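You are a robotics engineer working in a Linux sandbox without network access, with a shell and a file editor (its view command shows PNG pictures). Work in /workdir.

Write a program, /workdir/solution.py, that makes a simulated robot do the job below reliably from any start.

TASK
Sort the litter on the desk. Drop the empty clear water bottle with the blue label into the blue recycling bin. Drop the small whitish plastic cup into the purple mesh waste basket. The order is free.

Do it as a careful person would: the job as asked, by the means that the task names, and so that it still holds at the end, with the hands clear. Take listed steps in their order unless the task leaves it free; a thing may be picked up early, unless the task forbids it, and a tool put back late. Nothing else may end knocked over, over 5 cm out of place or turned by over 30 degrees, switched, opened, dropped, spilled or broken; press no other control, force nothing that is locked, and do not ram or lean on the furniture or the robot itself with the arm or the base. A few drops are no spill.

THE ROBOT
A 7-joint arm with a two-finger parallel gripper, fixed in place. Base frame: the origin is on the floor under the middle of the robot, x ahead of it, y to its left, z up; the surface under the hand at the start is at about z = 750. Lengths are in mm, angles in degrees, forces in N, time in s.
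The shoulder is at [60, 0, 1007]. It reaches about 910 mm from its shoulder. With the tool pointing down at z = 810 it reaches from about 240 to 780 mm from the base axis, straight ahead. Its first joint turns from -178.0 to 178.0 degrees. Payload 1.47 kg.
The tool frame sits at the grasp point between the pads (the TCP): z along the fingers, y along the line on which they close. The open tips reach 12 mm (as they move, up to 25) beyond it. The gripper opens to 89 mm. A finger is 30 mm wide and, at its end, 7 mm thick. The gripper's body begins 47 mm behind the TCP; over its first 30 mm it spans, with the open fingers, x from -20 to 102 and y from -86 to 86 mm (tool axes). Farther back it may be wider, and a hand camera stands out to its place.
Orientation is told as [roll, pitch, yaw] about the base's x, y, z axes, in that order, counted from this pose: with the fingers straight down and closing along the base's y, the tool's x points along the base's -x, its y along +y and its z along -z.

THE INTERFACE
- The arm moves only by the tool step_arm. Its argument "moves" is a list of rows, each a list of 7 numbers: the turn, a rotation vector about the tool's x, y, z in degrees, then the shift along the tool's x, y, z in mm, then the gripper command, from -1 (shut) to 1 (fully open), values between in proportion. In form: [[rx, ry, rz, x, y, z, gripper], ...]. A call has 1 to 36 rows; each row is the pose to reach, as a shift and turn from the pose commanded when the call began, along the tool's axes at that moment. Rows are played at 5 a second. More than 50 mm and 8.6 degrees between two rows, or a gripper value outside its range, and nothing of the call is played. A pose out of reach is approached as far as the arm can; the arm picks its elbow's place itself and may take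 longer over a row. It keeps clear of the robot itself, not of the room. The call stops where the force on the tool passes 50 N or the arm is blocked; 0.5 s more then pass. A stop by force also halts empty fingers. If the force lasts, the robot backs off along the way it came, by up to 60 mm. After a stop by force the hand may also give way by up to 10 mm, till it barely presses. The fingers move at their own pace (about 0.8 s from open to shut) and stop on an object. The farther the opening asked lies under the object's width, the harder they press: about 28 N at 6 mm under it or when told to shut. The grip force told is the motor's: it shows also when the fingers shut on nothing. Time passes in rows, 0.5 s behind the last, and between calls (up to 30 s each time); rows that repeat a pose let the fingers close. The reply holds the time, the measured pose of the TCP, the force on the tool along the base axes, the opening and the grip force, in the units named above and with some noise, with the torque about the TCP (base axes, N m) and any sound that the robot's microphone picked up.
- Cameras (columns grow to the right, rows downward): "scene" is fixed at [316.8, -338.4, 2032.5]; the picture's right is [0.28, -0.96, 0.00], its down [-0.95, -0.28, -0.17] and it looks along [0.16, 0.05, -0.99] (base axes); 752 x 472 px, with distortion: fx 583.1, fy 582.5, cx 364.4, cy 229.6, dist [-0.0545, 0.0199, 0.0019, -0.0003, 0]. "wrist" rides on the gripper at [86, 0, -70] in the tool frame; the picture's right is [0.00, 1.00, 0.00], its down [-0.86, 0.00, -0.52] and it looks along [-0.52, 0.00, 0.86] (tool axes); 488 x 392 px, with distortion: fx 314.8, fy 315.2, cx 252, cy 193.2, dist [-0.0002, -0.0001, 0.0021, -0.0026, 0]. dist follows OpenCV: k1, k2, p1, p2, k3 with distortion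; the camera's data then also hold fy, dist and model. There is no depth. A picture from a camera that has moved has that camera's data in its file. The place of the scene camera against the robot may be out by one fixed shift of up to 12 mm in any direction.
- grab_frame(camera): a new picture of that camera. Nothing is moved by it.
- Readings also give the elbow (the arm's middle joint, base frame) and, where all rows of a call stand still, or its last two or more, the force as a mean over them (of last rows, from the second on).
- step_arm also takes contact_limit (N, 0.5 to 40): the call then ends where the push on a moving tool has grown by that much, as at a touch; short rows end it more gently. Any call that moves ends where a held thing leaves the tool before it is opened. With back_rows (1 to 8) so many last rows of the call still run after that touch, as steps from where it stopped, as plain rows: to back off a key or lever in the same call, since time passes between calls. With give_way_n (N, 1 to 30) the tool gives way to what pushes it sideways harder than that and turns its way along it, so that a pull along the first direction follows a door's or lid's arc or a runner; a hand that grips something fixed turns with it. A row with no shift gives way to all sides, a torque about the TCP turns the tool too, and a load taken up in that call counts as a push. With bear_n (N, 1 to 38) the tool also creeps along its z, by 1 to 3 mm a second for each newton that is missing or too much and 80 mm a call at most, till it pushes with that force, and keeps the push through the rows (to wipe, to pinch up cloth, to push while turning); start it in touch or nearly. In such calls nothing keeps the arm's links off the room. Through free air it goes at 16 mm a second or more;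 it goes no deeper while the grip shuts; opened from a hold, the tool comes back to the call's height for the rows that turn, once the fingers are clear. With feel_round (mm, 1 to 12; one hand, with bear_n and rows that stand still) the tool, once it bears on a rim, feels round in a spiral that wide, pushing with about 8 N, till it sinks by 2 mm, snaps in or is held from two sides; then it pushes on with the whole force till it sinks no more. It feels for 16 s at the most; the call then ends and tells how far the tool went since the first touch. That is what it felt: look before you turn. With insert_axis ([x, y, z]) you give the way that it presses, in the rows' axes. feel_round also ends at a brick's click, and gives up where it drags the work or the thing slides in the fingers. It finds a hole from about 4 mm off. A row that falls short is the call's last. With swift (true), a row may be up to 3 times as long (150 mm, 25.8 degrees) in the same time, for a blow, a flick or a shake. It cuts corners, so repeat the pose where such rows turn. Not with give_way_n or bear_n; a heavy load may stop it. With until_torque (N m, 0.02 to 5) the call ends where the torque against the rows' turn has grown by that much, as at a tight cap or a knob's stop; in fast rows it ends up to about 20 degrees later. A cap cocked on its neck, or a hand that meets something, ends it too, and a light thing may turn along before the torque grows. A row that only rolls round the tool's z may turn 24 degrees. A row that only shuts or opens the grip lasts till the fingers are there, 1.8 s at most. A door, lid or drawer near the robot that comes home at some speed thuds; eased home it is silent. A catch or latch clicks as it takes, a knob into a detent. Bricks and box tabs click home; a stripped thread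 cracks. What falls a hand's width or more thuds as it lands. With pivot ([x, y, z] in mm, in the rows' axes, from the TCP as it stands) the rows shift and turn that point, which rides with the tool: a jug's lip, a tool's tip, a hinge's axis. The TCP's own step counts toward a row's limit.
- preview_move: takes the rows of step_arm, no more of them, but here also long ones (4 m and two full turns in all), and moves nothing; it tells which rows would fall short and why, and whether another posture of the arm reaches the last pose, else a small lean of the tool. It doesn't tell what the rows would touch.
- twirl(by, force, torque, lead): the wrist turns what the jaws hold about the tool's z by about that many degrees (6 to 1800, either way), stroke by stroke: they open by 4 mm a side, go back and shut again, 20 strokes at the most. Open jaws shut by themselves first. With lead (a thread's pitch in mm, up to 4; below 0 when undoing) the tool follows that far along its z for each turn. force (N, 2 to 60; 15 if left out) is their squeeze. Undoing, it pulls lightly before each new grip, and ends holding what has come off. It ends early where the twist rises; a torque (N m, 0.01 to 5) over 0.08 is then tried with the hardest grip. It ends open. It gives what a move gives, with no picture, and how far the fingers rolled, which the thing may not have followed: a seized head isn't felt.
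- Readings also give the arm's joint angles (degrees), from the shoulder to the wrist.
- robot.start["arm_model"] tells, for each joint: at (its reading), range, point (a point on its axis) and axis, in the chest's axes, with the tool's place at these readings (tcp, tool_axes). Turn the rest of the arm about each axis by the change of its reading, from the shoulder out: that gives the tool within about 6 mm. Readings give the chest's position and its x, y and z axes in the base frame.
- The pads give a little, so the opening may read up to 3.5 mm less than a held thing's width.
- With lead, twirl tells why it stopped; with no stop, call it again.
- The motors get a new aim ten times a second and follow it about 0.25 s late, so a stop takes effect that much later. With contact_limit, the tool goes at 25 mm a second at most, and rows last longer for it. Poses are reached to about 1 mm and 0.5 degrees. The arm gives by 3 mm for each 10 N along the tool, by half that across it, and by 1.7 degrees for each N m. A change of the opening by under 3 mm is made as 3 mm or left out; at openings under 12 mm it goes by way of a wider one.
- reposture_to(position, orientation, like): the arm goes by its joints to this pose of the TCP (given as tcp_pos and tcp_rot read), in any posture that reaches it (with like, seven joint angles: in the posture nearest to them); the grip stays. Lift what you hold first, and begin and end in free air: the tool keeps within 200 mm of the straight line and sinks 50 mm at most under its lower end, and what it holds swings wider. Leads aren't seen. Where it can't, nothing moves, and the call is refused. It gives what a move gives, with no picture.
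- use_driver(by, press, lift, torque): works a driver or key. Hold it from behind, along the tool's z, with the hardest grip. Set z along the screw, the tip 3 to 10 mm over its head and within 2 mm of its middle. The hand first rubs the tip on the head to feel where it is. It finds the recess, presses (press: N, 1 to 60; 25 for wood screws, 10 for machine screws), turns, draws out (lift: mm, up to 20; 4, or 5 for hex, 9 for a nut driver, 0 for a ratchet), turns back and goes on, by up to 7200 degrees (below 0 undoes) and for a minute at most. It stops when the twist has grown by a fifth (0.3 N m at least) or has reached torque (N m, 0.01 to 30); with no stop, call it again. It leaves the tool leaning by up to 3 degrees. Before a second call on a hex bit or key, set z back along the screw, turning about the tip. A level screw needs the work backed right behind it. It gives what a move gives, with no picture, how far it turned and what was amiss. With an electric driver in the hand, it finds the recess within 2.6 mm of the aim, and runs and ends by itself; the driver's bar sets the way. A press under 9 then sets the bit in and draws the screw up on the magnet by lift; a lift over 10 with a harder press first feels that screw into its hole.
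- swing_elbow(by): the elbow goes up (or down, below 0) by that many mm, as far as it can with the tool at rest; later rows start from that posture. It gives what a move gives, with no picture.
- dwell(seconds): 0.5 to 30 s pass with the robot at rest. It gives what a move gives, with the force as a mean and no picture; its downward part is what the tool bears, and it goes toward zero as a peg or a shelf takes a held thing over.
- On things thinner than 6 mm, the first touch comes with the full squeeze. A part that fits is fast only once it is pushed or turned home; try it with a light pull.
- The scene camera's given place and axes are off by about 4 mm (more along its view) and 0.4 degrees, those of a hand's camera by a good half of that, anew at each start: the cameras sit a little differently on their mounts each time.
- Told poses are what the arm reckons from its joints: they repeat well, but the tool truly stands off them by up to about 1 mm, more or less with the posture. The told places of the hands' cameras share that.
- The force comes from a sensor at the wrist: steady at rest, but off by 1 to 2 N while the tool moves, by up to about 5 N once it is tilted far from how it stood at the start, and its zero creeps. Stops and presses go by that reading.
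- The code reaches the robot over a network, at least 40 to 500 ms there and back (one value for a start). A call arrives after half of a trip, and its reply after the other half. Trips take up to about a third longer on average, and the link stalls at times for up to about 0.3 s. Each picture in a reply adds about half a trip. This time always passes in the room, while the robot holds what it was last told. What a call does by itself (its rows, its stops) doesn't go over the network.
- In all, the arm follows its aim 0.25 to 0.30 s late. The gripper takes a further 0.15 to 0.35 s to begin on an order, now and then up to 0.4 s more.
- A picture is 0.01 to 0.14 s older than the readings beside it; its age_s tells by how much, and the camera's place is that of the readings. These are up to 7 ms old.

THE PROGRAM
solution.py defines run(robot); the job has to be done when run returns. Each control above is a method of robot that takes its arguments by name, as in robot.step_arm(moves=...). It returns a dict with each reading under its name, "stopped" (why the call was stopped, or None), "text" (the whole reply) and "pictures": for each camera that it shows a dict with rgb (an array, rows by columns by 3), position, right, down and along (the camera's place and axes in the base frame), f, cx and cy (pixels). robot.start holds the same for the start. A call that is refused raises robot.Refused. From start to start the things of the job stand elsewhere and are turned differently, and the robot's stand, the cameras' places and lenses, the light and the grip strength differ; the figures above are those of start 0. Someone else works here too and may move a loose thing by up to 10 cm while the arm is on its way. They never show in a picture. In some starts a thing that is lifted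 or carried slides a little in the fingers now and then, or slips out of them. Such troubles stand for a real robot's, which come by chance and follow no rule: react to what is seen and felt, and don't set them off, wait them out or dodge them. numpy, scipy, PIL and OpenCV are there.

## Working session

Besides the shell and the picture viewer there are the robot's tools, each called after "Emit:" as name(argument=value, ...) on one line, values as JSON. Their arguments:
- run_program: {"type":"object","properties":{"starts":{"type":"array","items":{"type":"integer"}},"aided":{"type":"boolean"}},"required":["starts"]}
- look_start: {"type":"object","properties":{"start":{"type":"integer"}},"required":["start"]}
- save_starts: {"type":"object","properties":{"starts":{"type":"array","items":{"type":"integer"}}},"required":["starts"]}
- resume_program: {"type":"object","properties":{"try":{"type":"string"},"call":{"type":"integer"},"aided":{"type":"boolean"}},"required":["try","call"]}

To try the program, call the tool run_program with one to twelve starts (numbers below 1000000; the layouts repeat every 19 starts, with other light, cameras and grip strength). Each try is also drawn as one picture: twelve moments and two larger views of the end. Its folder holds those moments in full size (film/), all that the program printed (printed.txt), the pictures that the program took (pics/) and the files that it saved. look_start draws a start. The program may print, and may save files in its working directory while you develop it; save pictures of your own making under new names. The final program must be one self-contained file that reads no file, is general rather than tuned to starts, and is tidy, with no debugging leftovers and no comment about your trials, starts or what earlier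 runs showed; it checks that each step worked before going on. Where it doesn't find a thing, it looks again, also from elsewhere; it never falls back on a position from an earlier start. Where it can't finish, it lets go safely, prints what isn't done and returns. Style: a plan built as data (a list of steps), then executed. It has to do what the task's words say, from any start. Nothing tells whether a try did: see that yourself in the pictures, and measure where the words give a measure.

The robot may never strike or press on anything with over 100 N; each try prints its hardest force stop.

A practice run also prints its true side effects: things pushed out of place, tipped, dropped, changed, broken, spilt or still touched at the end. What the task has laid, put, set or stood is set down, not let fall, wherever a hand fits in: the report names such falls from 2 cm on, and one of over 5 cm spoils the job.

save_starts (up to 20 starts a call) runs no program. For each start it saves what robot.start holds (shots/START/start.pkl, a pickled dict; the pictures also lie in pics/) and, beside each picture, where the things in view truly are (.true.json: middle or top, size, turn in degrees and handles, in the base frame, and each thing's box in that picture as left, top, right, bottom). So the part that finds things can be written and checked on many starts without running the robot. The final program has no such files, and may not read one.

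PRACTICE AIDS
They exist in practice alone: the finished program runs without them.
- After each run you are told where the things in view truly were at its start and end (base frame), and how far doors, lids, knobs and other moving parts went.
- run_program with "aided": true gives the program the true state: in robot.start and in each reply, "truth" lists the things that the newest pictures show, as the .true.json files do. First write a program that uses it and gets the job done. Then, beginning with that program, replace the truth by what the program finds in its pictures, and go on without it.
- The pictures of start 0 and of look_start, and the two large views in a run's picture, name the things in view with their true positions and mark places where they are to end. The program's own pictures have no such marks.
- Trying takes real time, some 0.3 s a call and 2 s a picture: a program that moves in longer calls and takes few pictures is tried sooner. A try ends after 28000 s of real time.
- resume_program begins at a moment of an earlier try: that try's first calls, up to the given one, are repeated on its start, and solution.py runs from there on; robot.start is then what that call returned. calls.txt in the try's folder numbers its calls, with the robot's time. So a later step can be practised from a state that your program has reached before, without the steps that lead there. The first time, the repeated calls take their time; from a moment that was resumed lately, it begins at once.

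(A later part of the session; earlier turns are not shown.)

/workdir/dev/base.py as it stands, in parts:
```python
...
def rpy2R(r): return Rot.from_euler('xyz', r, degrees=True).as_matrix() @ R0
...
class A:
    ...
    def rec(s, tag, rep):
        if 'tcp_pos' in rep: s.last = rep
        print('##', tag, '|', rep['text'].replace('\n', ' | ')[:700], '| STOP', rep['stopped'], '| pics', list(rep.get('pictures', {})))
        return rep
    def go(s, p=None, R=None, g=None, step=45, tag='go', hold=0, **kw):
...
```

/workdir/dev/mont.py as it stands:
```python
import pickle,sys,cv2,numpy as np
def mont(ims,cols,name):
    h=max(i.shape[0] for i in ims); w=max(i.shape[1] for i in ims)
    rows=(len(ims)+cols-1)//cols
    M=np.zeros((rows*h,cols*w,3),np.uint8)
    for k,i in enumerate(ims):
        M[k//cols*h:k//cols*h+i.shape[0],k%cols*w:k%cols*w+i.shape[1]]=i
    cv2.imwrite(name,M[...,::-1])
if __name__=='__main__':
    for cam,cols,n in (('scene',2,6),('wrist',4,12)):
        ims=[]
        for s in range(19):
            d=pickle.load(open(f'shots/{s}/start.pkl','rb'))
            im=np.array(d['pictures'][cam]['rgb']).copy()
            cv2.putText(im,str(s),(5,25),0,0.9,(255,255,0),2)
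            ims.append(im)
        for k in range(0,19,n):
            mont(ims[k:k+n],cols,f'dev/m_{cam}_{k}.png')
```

```bash
cd /workdir; ls runs/002_start0 runs/002_start0/*/; cut -c1-330 runs/002_start0/printed.txt | sed 's/joint angles/J/;s/contact_force/F/' | head -32
```

```text
runs/002_start0:
calls.txt
film
film.png
pics
printed.txt
solution.py

runs/002_start0/film/:
00_0s.png
01_6s.png
02_12s.png
03_18s.png
04_24s.png
05_32s.png
06_32s.png
07_38s.png
08_44s.png
09_50s.png
10_56s.png
11_61s.png

runs/002_start0/pics/:
000_scene.json
000_scene.png
000_wrist.json
000_wrist.png
002_wrist.json
002_wrist.png
['Refused', 'start']
dict_keys(['stopped', 'text', 'clock', 'tcp_pos', 'tcp_rot', 'F', 'torque', 'gripper_width', 'finger_force', 'J', 'elbow', 'chest position', 'chest axes', 'truth', 'pictures', 'arm_model'])
{'empty water bottle': {'name': 'empty water bottle', 'centre': [660.0, 169.0, 781.0], 'size': [63.0, 63.0, 220.0], 'yaw': 89.0, 'tilt': 90, 'foot_top_z': [742.0, 819.0]}, 'recycling bin': {'name': 'recycling bin', 'centre': [610.0, -200.0, 885.0], 'size': [240.0, 240.0, 270.0], 'yaw': -90.0, 'tilt': 0, 'foot_top_z': [750.0, 102
## rep | clock: 3.6 | tcp_pos: [480.5, -0.4, 1249.8] | tcp_rot: [-0.2, 0.2, 179.9] | F: [0.0, 0.0, 0.0] | torque: [0.0, 0.0, 0.0] | gripper_width: 88.8 | finger_force: 0.1 | J: [10.0, 0.0, -10.2, 68.7, 0.2, 111.1, 0.0] | elbow: [113.1, -0.1, 1300.1] | chest position: [-0.0, -0.0, 1006.9] | chest axes: [[1.
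dict_keys(['stopped', 'text', 'clock', 'tcp_pos', 'tcp_rot', 'F', 'torque', 'gripper_width', 'finger_force', 'J', 'elbow', 'chest position', 'chest axes', 'truth', 'pictures'])
## grab | taken | STOP None | pics ['wrist']
dict_keys(['stopped', 'text', 'taken', 'truth', 'pictures'])
## go | clock: 6.0 | tcp_pos: [440.5, 29.5, 1100.2] | tcp_rot: [0.0, 0.0, 130.0] | F: [-0.2, 0.0, 0.0] | torque: [0.0, -0.03, 0.0] | gripper_width: 88.8 | finger_force: 0.0 | J: [7.8, -18.4, -2.7, 113.6, -0.9, 84.7, 55.3] | elbow: [17.9, -8.2, 1302.0] | joints allow a turn about the tool's z of: [130.0, -2
## go | clock: 7.6 | tcp_pos: [442.2, -0.8, 950.0] | tcp_rot: [0.2, -0.1, 130.1] | F: [-0.1, 0.2, -0.1] | torque: [-0.03, -0.01, -0.01] | gripper_width: 88.8 | finger_force: 0.1 | J: [5.6, -15.6, -5.3, 135.9, -1.7, 59.8, 51.2] | elbow: [32.0, -8.0, 1303.2] | joints allow a turn about the tool's z of: [130.
## go | clock: 8.7 | tcp_pos: [441.6, 0.6, 869.8] | tcp_rot: [0.1, -0.1, 130.1] | F: [0.0, 0.2, 0.1] | torque: [-0.02, 0.0, 0.01] | gripper_width: 88.8 | finger_force: 0.0 | J: [5.5, -8.4, -5.4, 143.3, -1.1, 45.2, 50.8] | elbow: [70.0, -3.9, 1304.0] | joints allow a turn about the tool's z of: [120.0, -230
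## go | clock: 10.2 | tcp_pos: [442.6, -0.7, 804.8] | tcp_rot: [0.1, -0.1, 130.2] | F: [-0.3, 0.1, 0.0] | torque: [-0.01, -0.03, 0.01] | gripper_width: 88.8 | finger_force: 0.0 | J: [5.4, 1.0, -5.5, 146.5, 0.1, 32.6, 49.7] | elbow: [118.1, 0.1, 1299.0] | joints allow a turn about the tool's z of: [120.0, -
## grip 74 | clock: 11.5 | tcp_pos: [442.5, -0.7, 804.9] | tcp_rot: [0.1, 0.0, 130.2] | F: [-0.1, 0.1, 0.1] | mean force: [-0.13, 0.04, 0.09] | torque: [-0.01, -0.02, 0.0] | gripper_width: 74.0 | finger_force: 0.0 | J: [5.4, 1.0, -5.5, 146.6, 0.1, 32.6, 49.7] | elbow: [117.1, 0.0, 1299.0] | joints allow a 
## grip 70 | clock: 13.0 | tcp_pos: [442.5, -0.7, 804.9] | tcp_rot: [0.1, 0.0, 130.2] | F: [-0.1, 0.0, 0.1] | mean force: [-0.12, 0.03, 0.1] | torque: [-0.01, -0.01, 0.0] | gripper_width: 70.0 | finger_force: 0.1 | J: [5.4, 1.0, -5.5, 146.6, 0.1, 32.6, 49.7] | elbow: [117.1, 0.0, 1299.0] | joints allow a t
## grip 66 | clock: 14.4 | tcp_pos: [442.5, -0.7, 804.9] | tcp_rot: [0.1, 0.0, 130.2] | F: [-0.1, 0.0, 0.1] | mean force: [-0.11, 0.04, 0.15] | torque: [0.0, -0.01, 0.0] | gripper_width: 66.0 | finger_force: 0.1 | J: [5.4, 1.0, -5.5, 146.6, 0.1, 32.6, 49.7] | elbow: [117.1, 0.0, 1299.0] | joints allow a tu
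## grip 62 | clock: 15.9 | tcp_pos: [442.7, -0.7, 805.4] | tcp_rot: [0.1, 0.0, 130.2] | F: [0.1, 0.0, 1.4] | mean force: [-0.06, 0.03, 0.78] | torque: [-0.01, 0.0, -0.01] | gripper_width: 62.8 | finger_force: 2.3 | J: [5.4, 0.9, -5.5, 146.5, 0.1, 32.6, 49.7] | elbow: [117.1, 0.0, 1299.0] | joints allow a t
## grip 58 | clock: 18.0 | tcp_pos: [441.8, -0.8, 805.5] | tcp_rot: [0.4, -0.2, 130.2] | F: [-0.1, 0.0, 1.2] | mean force: [-0.22, 0.04, 1.49] | torque: [-0.02, -0.05, 0.0] | gripper_width: 58.8 | finger_force: 11.3 | J: [5.4, 0.9, -5.5, 146.4, -0.1, 33.1, 49.8] | elbow: [117.1, 0.0, 1299.0] | joints allow
## go | clock: 19.3 | tcp_pos: [441.1, 0.1, 900.5] | tcp_rot: [0.4, -0.1, 130.1] | F: [-0.1, 0.1, 0.2] | torque: [-0.01, -0.01, -0.01] | gripper_width: 58.0 | finger_force: 0.0 | J: [5.1, -11.6, -4.9, 140.8, -1.5, 51.1, 51.1] | elbow: [53.2, -4.9, 1305.0] | joints allow a turn about the tool's z of: [130.0
## go | clock: 21.2 | tcp_pos: [442.4, 0.1, 1129.5] | tcp_rot: [0.5, -0.2, 130.2] | F: [-0.2, 0.3, -0.2] | torque: [-0.04, -0.03, 0.0] | gripper_width: 58.0 | finger_force: 0.0 | J: [4.5, -16.9, -3.6, 107.4, -1.2, 90.0, 50.9] | elbow: [25.0, -5.8, 1303.0] | joints allow a turn about the tool's z of: [130.0
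## go | clock: 24.1 | tcp_pos: [499.9, -421.7, 1130.1] | tcp_rot: [0.2, 0.3, 127.4] | F: [-0.3, 0.2, 0.2] | torque: [0.0, -0.05, -0.01] | gripper_width: 58.0 | finger_force: 0.1 | J: [-40.0, 48.3, -21.1, 17.7, 17.1, 114.7, 5.5] | elbow: [240.0, -176.0, 1165.1] | out of reach, approached as far as the arm c
## go | clock: 25.2 | tcp_pos: [499.4, -429.7, 1121.6] | tcp_rot: [0.3, 0.1, 127.4] | F: [-0.3, -0.1, 0.0] | torque: [0.0, -0.04, 0.0] | gripper_width: 58.0 | finger_force: 0.1 | J: [-39.8, 47.6, -21.1, 21.0, 16.4, 112.5, 4.7] | elbow: [238.8, -174.2, 1168.1] | out of reach, approached as far as the arm ca
## open | clock: 27.3 | tcp_pos: [499.8, -429.5, 1121.7] | tcp_rot: [0.2, 0.1, 127.4] | F: [-0.2, 0.1, 0.1] | mean force: [-0.2, -0.06, 0.09] | torque: [-0.01, -0.03, 0.0] | gripper_width: 88.8 | finger_force: 0.2 | J: [-39.3, 46.6, -21.2, 22.8, 16.2, 111.7, 4.5] | elbow: [239.0, -170.8, 1172.9] | joints a
## go | clock: 28.2 | tcp_pos: [499.6, -429.7, 1121.8] | tcp_rot: [0.2, 0.1, 127.4] | F: [-0.1, 0.0, 0.0] | torque: [0.0, -0.01, 0.0] | gripper_width: 88.8 | finger_force: 0.1 | J: [-39.9, 47.6, -21.0, 20.8, 16.4, 112.5, 4.7] | elbow: [239.1, -174.0, 1168.0] | out of reach, approached as far as the arm can
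## go | clock: 31.5 | tcp_pos: [624.8, 52.1, 1185.1] | tcp_rot: [-0.1, 0.2, 170.1] | F: [-0.1, 0.0, 0.0] | torque: [0.01, -0.02, 0.0] | gripper_width: 88.8 | finger_force: 0.1 | J: [5.5, 38.7, -1.2, 23.4, 0.9, 117.7, 14.9] | elbow: [283.0, 20.9, 1203.0] | out of reach, approached as far as the arm can: row
## go | clock: 34.2 | tcp_pos: [660.5, 167.1, 1001.3] | tcp_rot: [-0.2, 0.3, 170.0] | F: [0.0, 0.1, 0.2] | torque: [-0.01, 0.0, 0.0] | gripper_width: 88.8 | finger_force: 0.0 | J: [14.9, 30.8, 0.9, 69.3, -0.5, 79.5, 25.7] | elbow: [248.2, 51.0, 1232.1] | joints allow a turn about the tool's z of: [160.0, -
## go | clock: 35.6 | tcp_pos: [660.0, 169.6, 879.5] | tcp_rot: [-0.1, 0.2, 170.1] | F: [-0.3, 0.0, -0.3] | torque: [0.0, -0.06, 0.0] | gripper_width: 88.8 | finger_force: 0.0 | J: [15.1, 34.2, 0.9, 84.1, -0.6, 61.5, 26.0] | elbow: [261.1, 55.0, 1219.9] | joints allow a turn about the tool's z of: [160.0, 
## go | clock: 38.3 | tcp_pos: [659.9, 169.5, 778.1] | tcp_rot: [-0.2, 0.3, 170.1] | F: [0.1, 0.3, 0.1] | torque: [-0.04, 0.0, -0.01] | gripper_width: 88.8 | finger_force: 0.2 | J: [15.1, 42.2, 0.8, 88.5, -0.7, 49.0, 26.1] | elbow: [286.9, 62.1, 1189.0] | joints allow a turn about the tool's z of: [170.0, 
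## grip 68 | clock: 39.6 | tcp_pos: [659.8, 169.2, 777.3] | tcp_rot: [-0.2, 0.3, 170.1] | F: [0.0, -0.1, 0.1] | mean force: [-0.07, -0.06, 0.11] | torque: [0.01, -0.01, 0.0] | gripper_width: 68.0 | finger_force: 0.1 | J: [15.1, 42.3, 0.8, 88.5, -0.7, 48.9, 26.1] | elbow: [287.9, 62.0, 1189.0] | joints allo
## grip 64 | clock: 41.1 | tcp_pos: [659.9, 169.2, 777.3] | tcp_rot: [-0.2, 0.3, 170.1] | F: [0.0, -0.1, 0.1] | mean force: [-0.05, -0.12, 0.09] | torque: [-0.01, 0.0, 0.0] | gripper_width: 64.0 | finger_force: 0.4 | J: [15.1, 42.3, 0.8, 88.5, -0.7, 48.9, 26.1] | elbow: [287.9, 62.0, 1189.0] | joints allow
## grip 60 | clock: 42.5 | tcp_pos: [659.8, 169.4, 777.9] | tcp_rot: [-0.2, 0.3, 170.1] | F: [0.0, 0.0, 0.3] | mean force: [-0.09, -0.08, 0.43] | torque: [0.0, 0.01, -0.01] | gripper_width: 60.8 | finger_force: 5.8 | J: [15.1, 42.2, 0.8, 88.5, -0.7, 49.0, 26.1] | elbow: [286.9, 62.1, 1189.2] | joints allow
## grip 56 | clock: 44.0 | tcp_pos: [659.9, 169.4, 778.3] | tcp_rot: [-0.2, 0.3, 170.1] | F: [-0.1, -0.1, 0.1] | mean force: [-0.08, 0.03, 0.54] | torque: [0.01, -0.03, -0.01] | gripper_width: 59.2 | finger_force: 11.7 | J: [15.1, 42.1, 0.8, 88.5, -0.7, 49.0, 26.1] | elbow: [286.9, 62.1, 1189.2] | joints a
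## go | clock: 45.3 | tcp_pos: [659.5, 169.1, 898.0] | tcp_rot: [-0.1, 0.2, 170.1] | F: [0.3, 0.0, -0.7] | torque: [-0.02, 0.04, -0.02] | gripper_width: 59.2 | finger_force: 11.9 | J: [15.0, 33.0, 0.9, 82.8, -0.5, 64.0, 26.0] | elbow: [256.0, 54.1, 1224.0] | joints allow a turn about the tool's z of: [160.
## go | clock: 47.3 | tcp_pos: [659.9, 168.7, 1110.9] | tcp_rot: [-0.2, 0.2, 170.1] | F: [0.2, 0.1, -0.1] | torque: [-0.02, 0.03, -0.01] | gripper_width: 59.2 | finger_force: 11.4 | J: [15.4, 46.0, 1.1, 25.1, -0.8, 108.6, 25.9] | elbow: [298.0, 67.1, 1172.9] | out of reach, approached as far as the arm can
```

View /workdir/runs/002_start0/film.png

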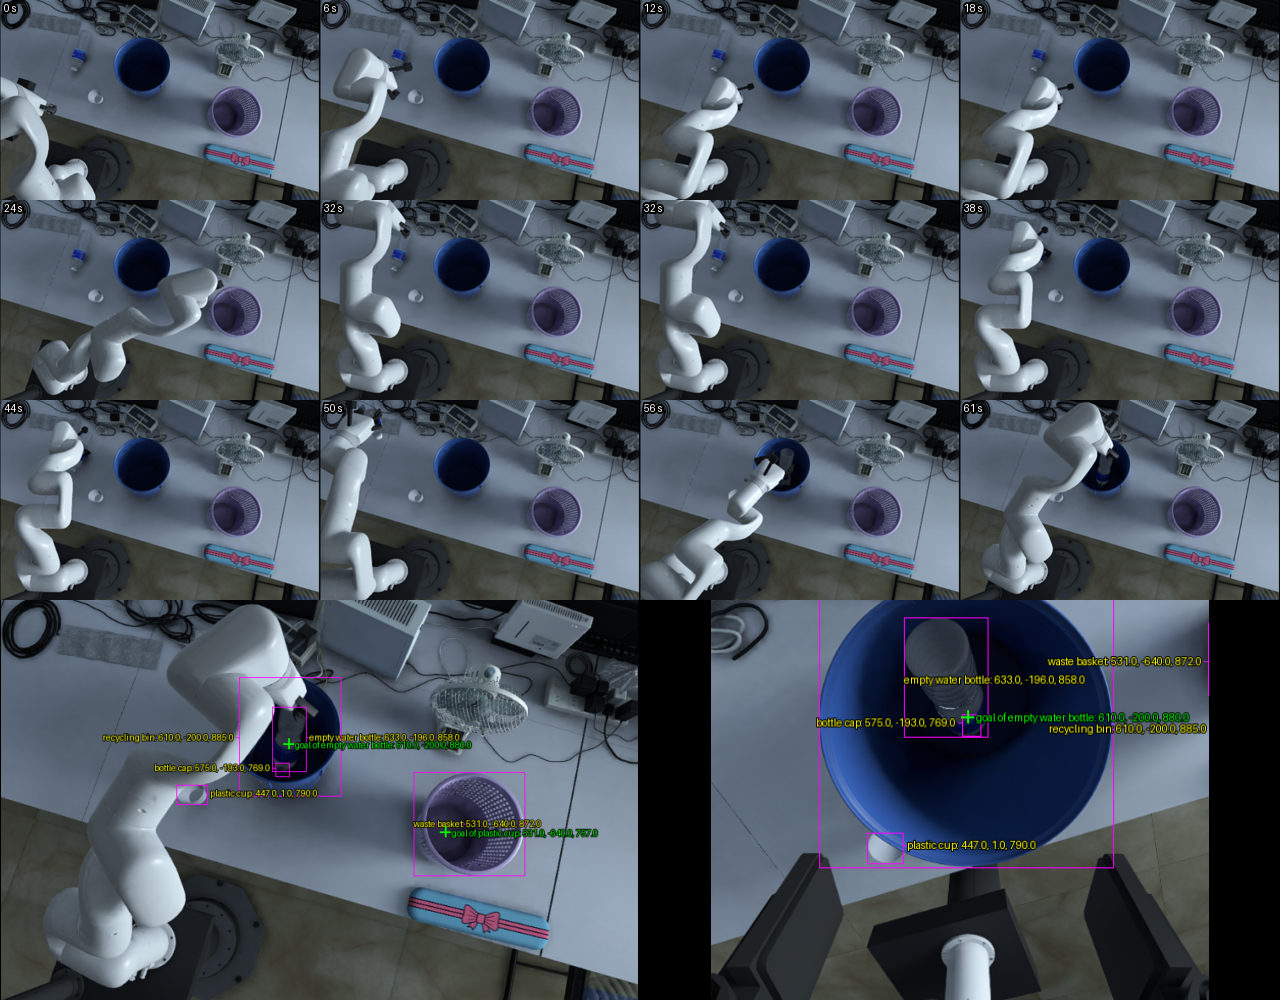

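```bash
cd /workdir; cat >> dev/base.py <<'E'
def short(s, tag, rep):
    if 'tcp_pos' in rep: s.last = rep
    extra = [l for l in rep['text'].split('\n') if l.split(':')[0] not in ('clock','tcp_pos','tcp_rot','contact_force','torque','gripper_width','finger_force','joint angles','elbow','chest position','chest axes','mean force',"joints allow a turn about the tool's z of")]
    if 'tcp_pos' in rep:
        print(tag, rep['clock'], rep['tcp_pos'], rep['tcp_rot'], 'F', rep.get('mean force', rep['contact_force']), 'w', rep['gripper_width'], 'f', rep['finger_force'], rep['stopped'], extra)
    return rep
A.rec = short
def truth(rep, name):
    return [t for t in rep['truth'] if t['name'] == name]
E
cat dev/base.py > solution.py; cat >> solution.py <<'E'
def run(robot):
    a = A(robot)
    T = {t['name']: t for t in robot.start['truth']}
    cup = np.array(T['plastic cup']['centre']); bot = np.array(T['empty water bottle']['centre'])
    r = a.rec('rep', robot.reposture_to(position=[480, 0, 1250], orientation=[0, 0, 180], like=[0, 0, 0, 90, 0, 90, 0]))
    a.go([cup[0], cup[1] + 30, 1100], rpy2R([0, 0, 270]))
    a.go([cup[0], cup[1], 950], rpy2R([0, 0, 270])); robot.grab_frame(camera='wrist')
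    a.go([cup[0], cup[1]+40, 880]); robot.grab_frame(camera='wrist')
    a.go([cup[0], cup[1]-60, 880]); robot.grab_frame(camera='wrist')
    a.go([cup[0], cup[1], 870]); robot.grab_frame(camera='wrist')
    for z, w in ((805, 64), (805, 62), (805, 61), (815, 66), (815, 64), (815, 62), (825, 66), (825,64), (825, 62), (795, 63), (795, 61)):
        a.go([cup[0], cup[1], z], step=20, tag='down')
        a.go(g=(w + 5) / 44.5 - 1, tag='pre')
        a.go(g=w / 44.5 - 1, tag='grip z%d w%d' % (z, w), hold=2)
        a.go([cup[0], cup[1], z + 15], step=5, hold=2, tag='  lift')
        r = robot.grab_frame(camera='wrist'); print('   ', truth(r, 'plastic cup'))
        a.go([cup[0], cup[1], z], step=5, tag='  lower')
        a.go(g=1, tag='  open')
E
```

```text
(no output)
```

Emit:
run_program(starts=[0], aided=true)

```text
start 0: the program ran to its end; ended at 113 s after 87 calls; force stops 0; side effects: cup broken; picture: runs/003_start0/film.png
truly, at the start (base frame, mm): empty water bottle middle [660.0, 169.0, 781.0], turned 89.0 degrees; recycling bin middle [610.0, -200.0, 885.0], turned -90.0 degrees; plastic cup middle [442.0, 0.0, 790.0], turned 134.0 degrees; waste basket middle [531.0, -640.0, 872.0], turned 84.0 degrees
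truly, at the end (base frame, mm): empty water bottle middle [660.0, 169.0, 781.0], turned 89.0 degrees; recycling bin middle [610.0, -200.0, 885.0], turned -90.0 degrees; plastic cup middle [442.0, -1.0, 790.0], turned 136.0 degrees; waste basket middle [531.0, -640.0, 872.0], turned 84.0 degrees; bottle cap middle [553.0, 169.0, 780.0], turned 89.0 degrees; spare black cable plug middle [840.0, -5.0, 754.0], turned 91.0 degrees; spare black cable plug middle [863.0, 14.0, 754.0], turned 105.0 degrees; spare black cable middle [843.0, -132.0, 753.0]; white line cord middle [865.0, -118.0, 776.0]; small power strip switch middle [870.0, 127.0, 779.0], turned to 12.0 degrees (shut -12.0, open 12.0); small power strip middle [883.0, 74.0, 763.0], turned -76.0 degrees; desktop adapter middle [889.0, 49.0, 785.0], turned -76.0 degrees
truly, parts that move: small power strip switch turns from -12 (shut) to 12 (open) degrees: 12 at the start, 12 to 12 on the way, 12 at the end
 840.5] [0.1, 0.0, -89.9] F [0.17, 0.08, 0.13] w 64.0 f 0.1 None []
    [{'name': 'plastic cup', 'centre': [442.0, -1.0, 790.0], 'size': [68.0, 66.0, 80.0], 'yaw': 135.0, 'tilt': 0, 'foot_top_z': [750.0, 830.0]}]
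  lower 83.8 [441.7, -0.1, 824.5] [0.0, 0.0, -89.9] F [0.3, 0.0, 0.2] w 64.0 f 0.0 None []
  open 85.7 [441.6, -0.1, 824.5] [0.0, 0.0, -89.9] F [0.32, -0.01, 0.22] w 88.8 f 0.1 None []
down 86.6 [441.8, -0.1, 825.7] [0.0, 0.0, -89.9] F [0.3, 0.0, 0.2] w 88.8 f 0.0 None []
pre 88.1 [441.9, -0.1, 825.8] [0.0, 0.0, -89.9] F [0.31, -0.04, 0.11] w 66.8 f 0.1 None []
grip z825 w62 89.8 [441.9, -0.1, 825.8] [0.0, 0.0, -89.9] F [0.29, -0.04, 0.08] w 62.0 f 0.0 None []
  lift 91.5 [442.2, 0.2, 839.0] [0.1, 0.0, -89.9] F [0.21, 0.17, 0.06] w 62.0 f 0.1 None []
    [{'name': 'plastic cup', 'centre': [442.0, -1.0, 790.0], 'size': [68.0, 66.0, 80.0], 'yaw': 135.0, 'tilt': 0, 'foot_top_z': [750.0, 830.0]}]
  lower 93.0 [442.0, -0.0, 825.7] [0.0, 0.0, -89.9] F [0.4, 0.1, 0.1] w 62.0 f 0.1 None []
  open 94.5 [441.9, -0.0, 825.7] [0.0, 0.0, -89.9] F [0.44, 0.03, 0.08] w 88.8 f 0.0 None []
down 95.6 [442.4, -0.2, 794.9] [0.0, 0.0, -89.9] F [0.4, 0.2, 0.0] w 88.8 f 0.1 None []
pre 97.1 [442.4, -0.2, 795.0] [0.0, 0.0, -89.9] F [0.47, 0.13, 0.06] w 68.0 f 0.0 None []
grip z795 w63 98.8 [442.4, -0.2, 795.0] [0.0, 0.0, -89.9] F [0.48, 0.13, 0.05] w 62.8 f 0.0 None []
  lift 100.7 [442.1, 0.1, 809.7] [0.0, 0.0, -89.9] F [0.37, 0.09, 0.02] w 62.8 f 0.1 None []
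    [{'name': 'plastic cup', 'centre': [442.0, -1.0, 790.0], 'size': [68.0, 66.0, 80.0], 'yaw': 135.0, 'tilt': 0, 'foot_top_z': [750.0, 830.0]}]
  lower 102.2 [442.1, 0.1, 794.7] [0.0, 0.0, -89.9] F [0.4, 0.1, 0.0] w 62.8 f 0.1 None []
  open 103.7 [441.2, -0.1, 794.9] [0.0, 0.0, -89.9] F [0.35, 0.1, 0.13] w 88.8 f 0.1 None []
down 104.6 [441.8, 0.1, 794.8] [0.0, 0.0, -89.9] F [0.3, 0.0, 0.2] w 88.8 f 0.0 None []
pre 106.1 [441.8, 0.1, 794.8] [0.0, 0.0, -89.9] F [0.28, 0.08, 0.19] w 66.0 f 0.3 None []
grip z795 w61 107.6 [441.8, 0.1, 794.8] [0.0, 0.0, -89.9] F [0.28, 0.08, 0.17] w 60.8 f 0.1 None []
  lift 109.5 [442.3, 0.0, 810.5] [0.0, 0.0, -89.9] F [0.33, 0.12, -0.1] w 60.8 f 0.1 None []
    [{'name': 'plastic cup', 'centre': [442.0, -1.0, 790.0], 'size': [68.0, 66.0, 80.0], 'yaw': 136.0, 'tilt': 0, 'foot_top_z': [750.0, 830.0]}]
  lower 111.2 [442.3, 0.2, 794.5] [0.0, 0.0, -89.9] F [0.2, 0.2, 0.0] w 60.8 f 0.1 None []
  open 112.7 [442.2, 0.2, 794.5] [0.0, 0.0, -89.9] F [0.21, 0.18, -0.05] w 88.8 f 0.2 None []
```

```bash
cd /workdir; grep -E "^grip|lift|plastic|^pre" runs/003_start0/printed.txt | cut -c1-170 | head -32; cat > dev/show.py <<'E'
import sys,glob,cv2,numpy as np
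sys.path.insert(0,'dev')
from mont import mont
def gam(im,g=0.7): return (255*(im/255.)**g).astype(np.uint8)
if __name__=='__main__':
    cols=int(sys.argv[1]); sc=float(sys.argv[2]); ims=[]
    for f in sys.argv[3:]:
        im=gam(cv2.imread(f)[...,::-1]); im=cv2.resize(im,None,fx=sc,fy=sc,interpolation=cv2.INTER_AREA if sc<1 else cv2.INTER_CUBIC)
        p=f.split('/'); cv2.putText(im,p[-3][-9:]+' '+p[-1][:5],(3,14),0,0.45,(255,255,0),1); ims.append(im)
    mont(ims,cols,'dev/v.png')
E
python3 dev/show.py 3 1 $(ls runs/003_start0/pics/*wrist.png | sed -n 2,7p)
```

```text
pre 16.9 [441.8, 0.8, 805.4] [0.1, 0.0, -89.9] F [-0.19, 0.05, 0.17] w 68.8 f 0.0 None []
grip z805 w64 18.8 [441.8, 0.8, 805.2] [0.1, 0.0, -89.9] F [-0.35, 0.08, 1.05] w 72.0 f 0.0 stopped in row 3: the held thing left the tool; the commanded pose is now the 
  lift 20.5 [442.2, -0.5, 819.7] [0.1, 0.0, -89.9] F [-0.09, -0.08, 0.11] w 64.5 f 0.0 None []
    [{'name': 'plastic cup', 'centre': [442.0, 0.0, 790.0], 'size': [68.0, 66.0, 80.0], 'yaw': 134.0, 'tilt': 0, 'foot_top_z': [750.0, 830.0]}]
pre 25.9 [442.0, 0.2, 805.2] [0.1, 0.0, -89.9] F [-0.1, 0.08, 0.13] w 66.8 f 0.1 None []
grip z805 w62 27.4 [442.0, 0.2, 805.2] [0.1, 0.0, -89.9] F [-0.12, 0.09, 0.17] w 62.5 f 0.6 None []
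  lift 29.1 [441.7, 0.2, 819.9] [0.1, 0.0, -89.9] F [-0.33, 0.07, -0.01] w 62.5 f 0.6 None []
    [{'name': 'plastic cup', 'centre': [442.0, 0.0, 805.0], 'size': [68.0, 66.0, 80.0], 'yaw': 134.0, 'tilt': 0, 'foot_top_z': [765.0, 845.0]}]
pre 34.3 [442.1, 0.1, 805.1] [0.1, 0.0, -89.9] F [-0.05, 0.04, 0.24] w 66.0 f 0.1 None []
grip z805 w61 36.2 [442.2, -0.0, 804.4] [0.1, 0.0, -89.8] F [-0.12, 0.02, 0.66] w 62.8 f 0.0 stopped in row 3: the held thing left the tool; the commanded pose is now the
  lift 38.1 [441.6, -0.0, 820.1] [0.1, 0.0, -89.8] F [-0.19, 0.19, -0.06] w 60.0 f 0.4 None []
    [{'name': 'plastic cup', 'centre': [442.0, 0.0, 804.0], 'size': [68.0, 66.0, 80.0], 'yaw': 134.0, 'tilt': 0, 'foot_top_z': [763.0, 844.0]}]
pre 43.5 [441.3, -0.4, 815.1] [0.1, 0.0, -89.8] F [-0.03, 0.11, 0.01] w 70.8 f 0.1 None []
grip z815 w66 45.2 [441.3, -0.4, 815.1] [0.1, 0.0, -89.8] F [-0.04, 0.11, 0.03] w 66.0 f 0.1 None []
  lift 46.9 [442.4, 0.0, 830.4] [0.1, 0.0, -89.8] F [-0.05, -0.01, 0.02] w 66.0 f 0.0 None []
    [{'name': 'plastic cup', 'centre': [442.0, -1.0, 790.0], 'size': [68.0, 66.0, 80.0], 'yaw': 135.0, 'tilt': 0, 'foot_top_z': [750.0, 830.0]}]
pre 52.5 [441.4, 0.5, 815.4] [0.1, 0.0, -89.8] F [0.22, -0.02, 0.18] w 68.8 f 0.1 None []
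grip z815 w64 54.2 [441.4, 0.5, 815.3] [0.1, 0.0, -89.8] F [0.24, -0.03, 0.16] w 64.0 f 0.1 None []
  lift 55.9 [442.3, -0.4, 830.1] [0.1, 0.0, -89.8] F [0.13, 0.04, 0.04] w 64.0 f 0.1 None []
    [{'name': 'plastic cup', 'centre': [442.0, -1.0, 790.0], 'size': [68.0, 66.0, 80.0], 'yaw': 135.0, 'tilt': 0, 'foot_top_z': [750.0, 830.0]}]
pre 61.3 [442.3, 1.1, 815.7] [0.1, 0.0, -89.8] F [0.16, -0.03, 0.21] w 66.8 f 0.0 None []
grip z815 w62 62.8 [442.3, 1.0, 815.7] [0.1, 0.0, -89.8] F [0.16, -0.05, 0.21] w 62.0 f 0.1 None []
  lift 64.5 [442.0, -0.3, 829.4] [0.1, 0.0, -89.8] F [0.21, 0.1, 0.13] w 62.0 f 0.1 None []
    [{'name': 'plastic cup', 'centre': [442.0, -1.0, 790.0], 'size': [68.0, 66.0, 80.0], 'yaw': 135.0, 'tilt': 0, 'foot_top_z': [750.0, 830.0]}]
pre 69.4 [442.3, -0.1, 825.0] [0.1, 0.0, -89.8] F [0.33, -0.1, 0.11] w 70.8 f 0.0 None []
grip z825 w66 71.1 [442.3, -0.1, 825.0] [0.1, 0.0, -89.8] F [0.34, -0.08, 0.11] w 66.0 f 0.0 None []
  lift 73.0 [442.3, 0.1, 840.1] [0.1, 0.0, -89.8] F [0.2, 0.02, -0.05] w 66.0 f 0.1 None []
    [{'name': 'plastic cup', 'centre': [442.0, -1.0, 790.0], 'size': [68.0, 66.0, 80.0], 'yaw': 135.0, 'tilt': 0, 'foot_top_z': [750.0, 830.0]}]
pre 78.5 [441.2, -0.2, 824.7] [0.1, 0.0, -89.9] F [0.24, 0.04, 0.15] w 68.8 f 0.0 None []
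grip z825 w64 80.2 [441.2, -0.2, 824.7] [0.1, 0.0, -89.9] F [0.24, 0.04, 0.15] w 64.0 f 0.1 None []
  lift 82.1 [442.7, 0.2, 840.5] [0.1, 0.0, -89.9] F [0.17, 0.08, 0.13] w 64.0 f 0.1 None []
    [{'name': 'plastic cup', 'centre': [442.0, -1.0, 790.0], 'size': [68.0, 66.0, 80.0], 'yaw': 135.0, 'tilt': 0, 'foot_top_z': [750.0, 830.0]}]
```

View /workdir/dev/v.png

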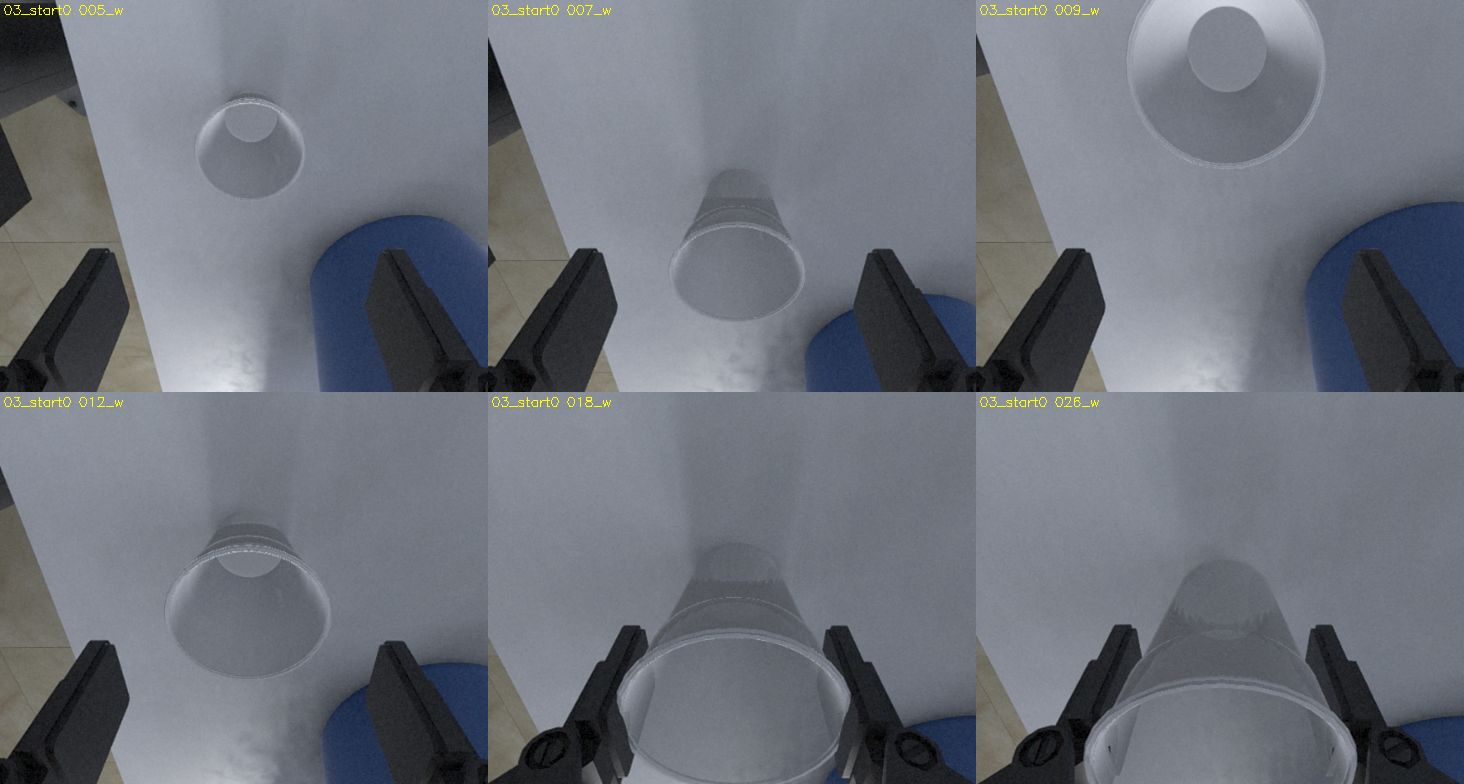

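```bash
cd /workdir; grep -nE "stopped|heard" runs/003_start0/printed.txt | cut -c1-600; grep -n "grip 58" runs/002_start0/printed.txt | cut -c330-; grep -n "grip 62" runs/002_start0/printed.txt | cut -c330-;  sed -n 14,16p runs/002_start0/printed.txt | cut -c430-; head -20 runs/003_start0/calls.txt | cut -c1-200; python3 dev/show.py 3 1 $(ls runs/003_start0/pics/*wrist.png | sed -n 8,16p)
```

```text
9:grip z805 w64 18.8 [441.8, 0.8, 805.2] [0.1, 0.0, -89.9] F [-0.35, 0.08, 1.05] w 72.0 f 0.0 stopped in row 3: the held thing left the tool; the commanded pose is now the measured one ['stopped in row 3: the held thing left the tool; the commanded pose is now the measured one']
23:grip z805 w61 36.2 [442.2, -0.0, 804.4] [0.1, 0.0, -89.8] F [-0.12, 0.02, 0.66] w 62.8 f 0.0 stopped in row 3: the held thing left the tool; the commanded pose is now the measured one ['heard: crack', 'stopped in row 3: the held thing left the tool; the commanded pose is now the measured one']
llow a turn about the tool's z of: [120.0, -220.0] | chest position: [-0.0, -0.0, 1006.9] | chest axes: [[1.0, 0.0, 0.0], [0.0, 1.0, 0.0], [0.0, 0.0, 1.0]] | stopped in row 1: the held thing left the tool; the commanded pose is now the measured one | STOP stopped in row 1: the held thing left the tool; the commanded pose is now the measured one | pics []
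 a turn about the tool's z of: [120.0, -220.0] | chest position: [-0.0, -0.0, 1006.9] | chest axes: [[1.0, 0.0, 0.0], [0.0, 1.0, 0.0], [0.0, 0.0, 1.0]] | STOP None | pics []
0, 0.0, 0.0], [0.0, 1.0, 0.0], [0.0, 0.0, 1.0]] | STOP None | pics []
.0, 0.0, 0.0], [0.0, 1.0, 0.0], [0.0, 0.0, 1.0]] | STOP None | pics []
 [[1.0, 0.0, 0.0], [0.0, 1.0, 0.0], [0.0, 0.0, 1.0]] | stopped in row 1: the held thing left the tool; the commanded pose is now the measured one | STOP stopped in row 1: the held thing left the tool; the commanded pose is now the measured one | pics []
1 3.6 s reposture_to
2 6.7 s step_arm
3 8.2 s step_arm
4 8.4 s grab_frame
5 9.5 s step_arm
6 9.7 s grab_frame
7 11.0 s step_arm
8 11.2 s grab_frame
9 13.1 s step_arm
10 13.3 s grab_frame
11 15.7 s step_arm
12 16.9 s step_arm
13 18.8 s step_arm
14 20.5 s step_arm
15 20.6 s grab_frame
16 22.0 s step_arm
17 23.5 s step_arm
18 24.4 s step_arm
19 25.9 s step_arm
20 27.4 s step_arm
```

View /workdir/dev/v.png

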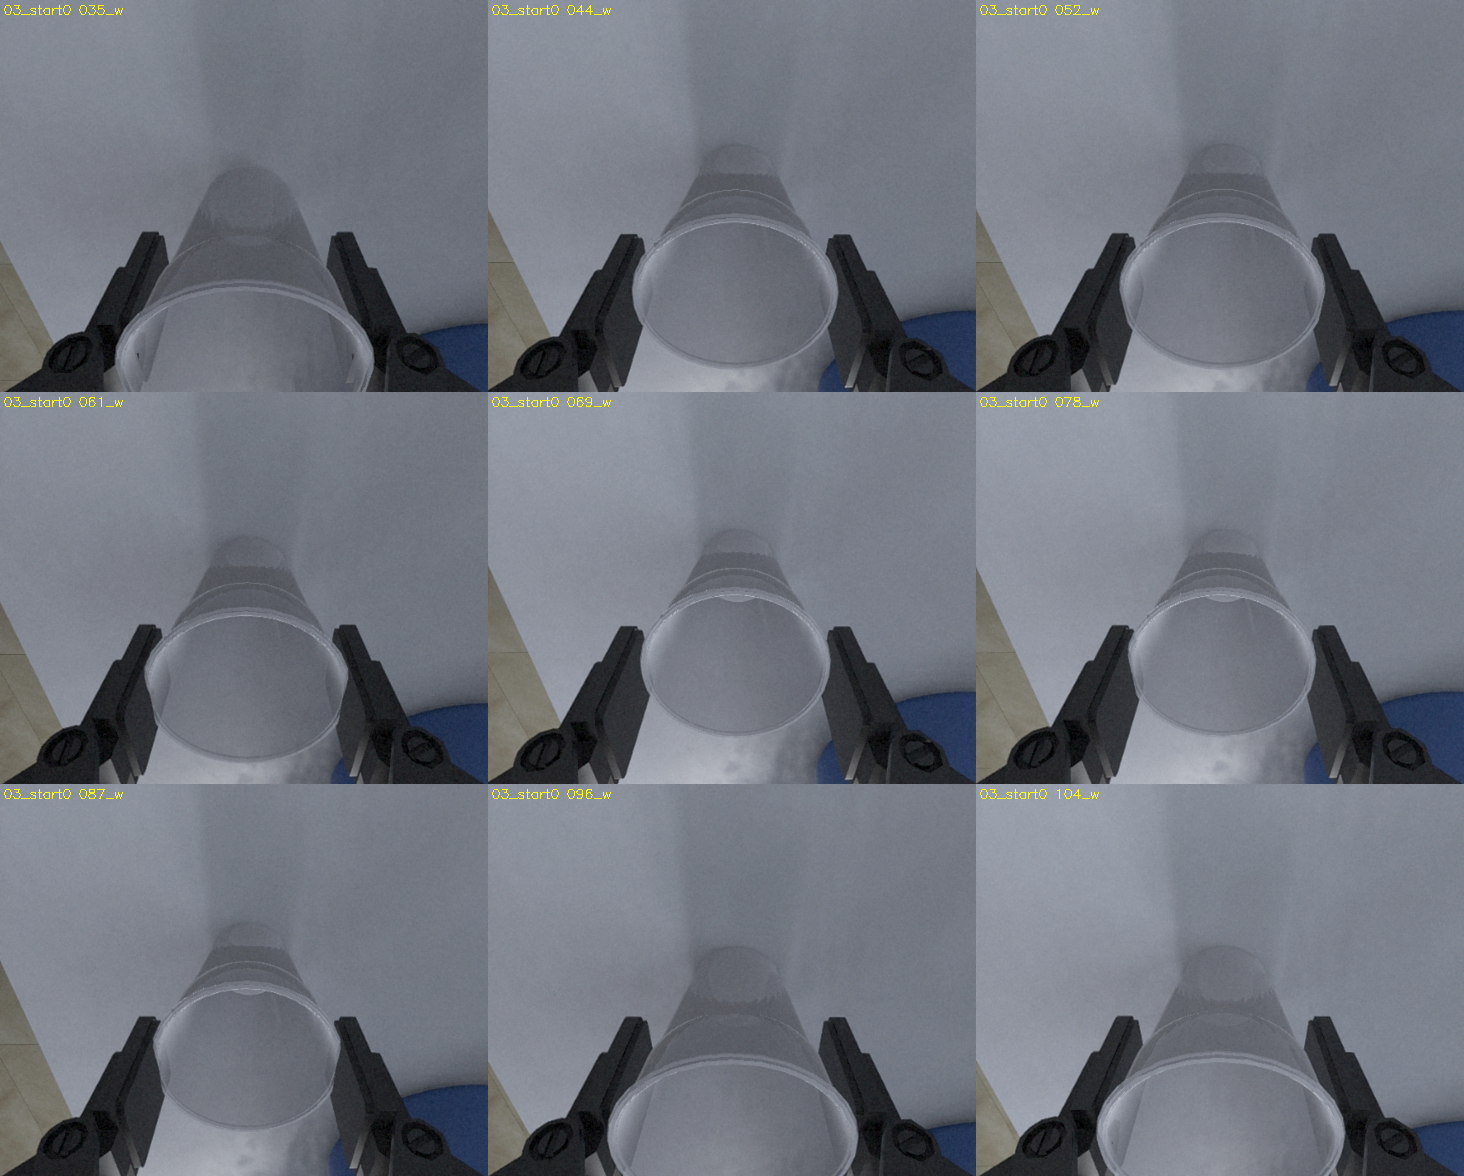

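```bash
cd /workdir; cat dev/base.py > solution.py; cat >> solution.py <<'E'
def run(robot):
    a = A(robot)
    T = {t['name']: t for t in robot.start['truth']}
    cup = np.array(T['plastic cup']['centre'])
    z, w0 = {442: (805, 72), 430: (805, 71), 397: (805, 70), 383: (822, 72), 450: (790, 72), 414: (815, 71)}[int(cup[0])]
    print('EXP', z, w0)
    a.rec('rep', robot.reposture_to(position=[480, 0, 1250], orientation=[0, 0, 180], like=[0, 0, 0, 90, 0, 90, 0]))
    a.go([cup[0], cup[1] + 30, 1100], rpy2R([0, 0, 270]))
    a.go([cup[0], cup[1], 870])
    a.go([cup[0], cup[1], z], step=20, tag='down')
    for w in range(w0, 50, -3):
        r = a.go(g=w / 44.5 - 1, tag='grip w%d' % w)
        r2 = a.rec('  dwell', robot.dwell(seconds=0.5))
        r3 = a.rec('  dwell', robot.dwell(seconds=2))
E
```

```text
(no output)
```

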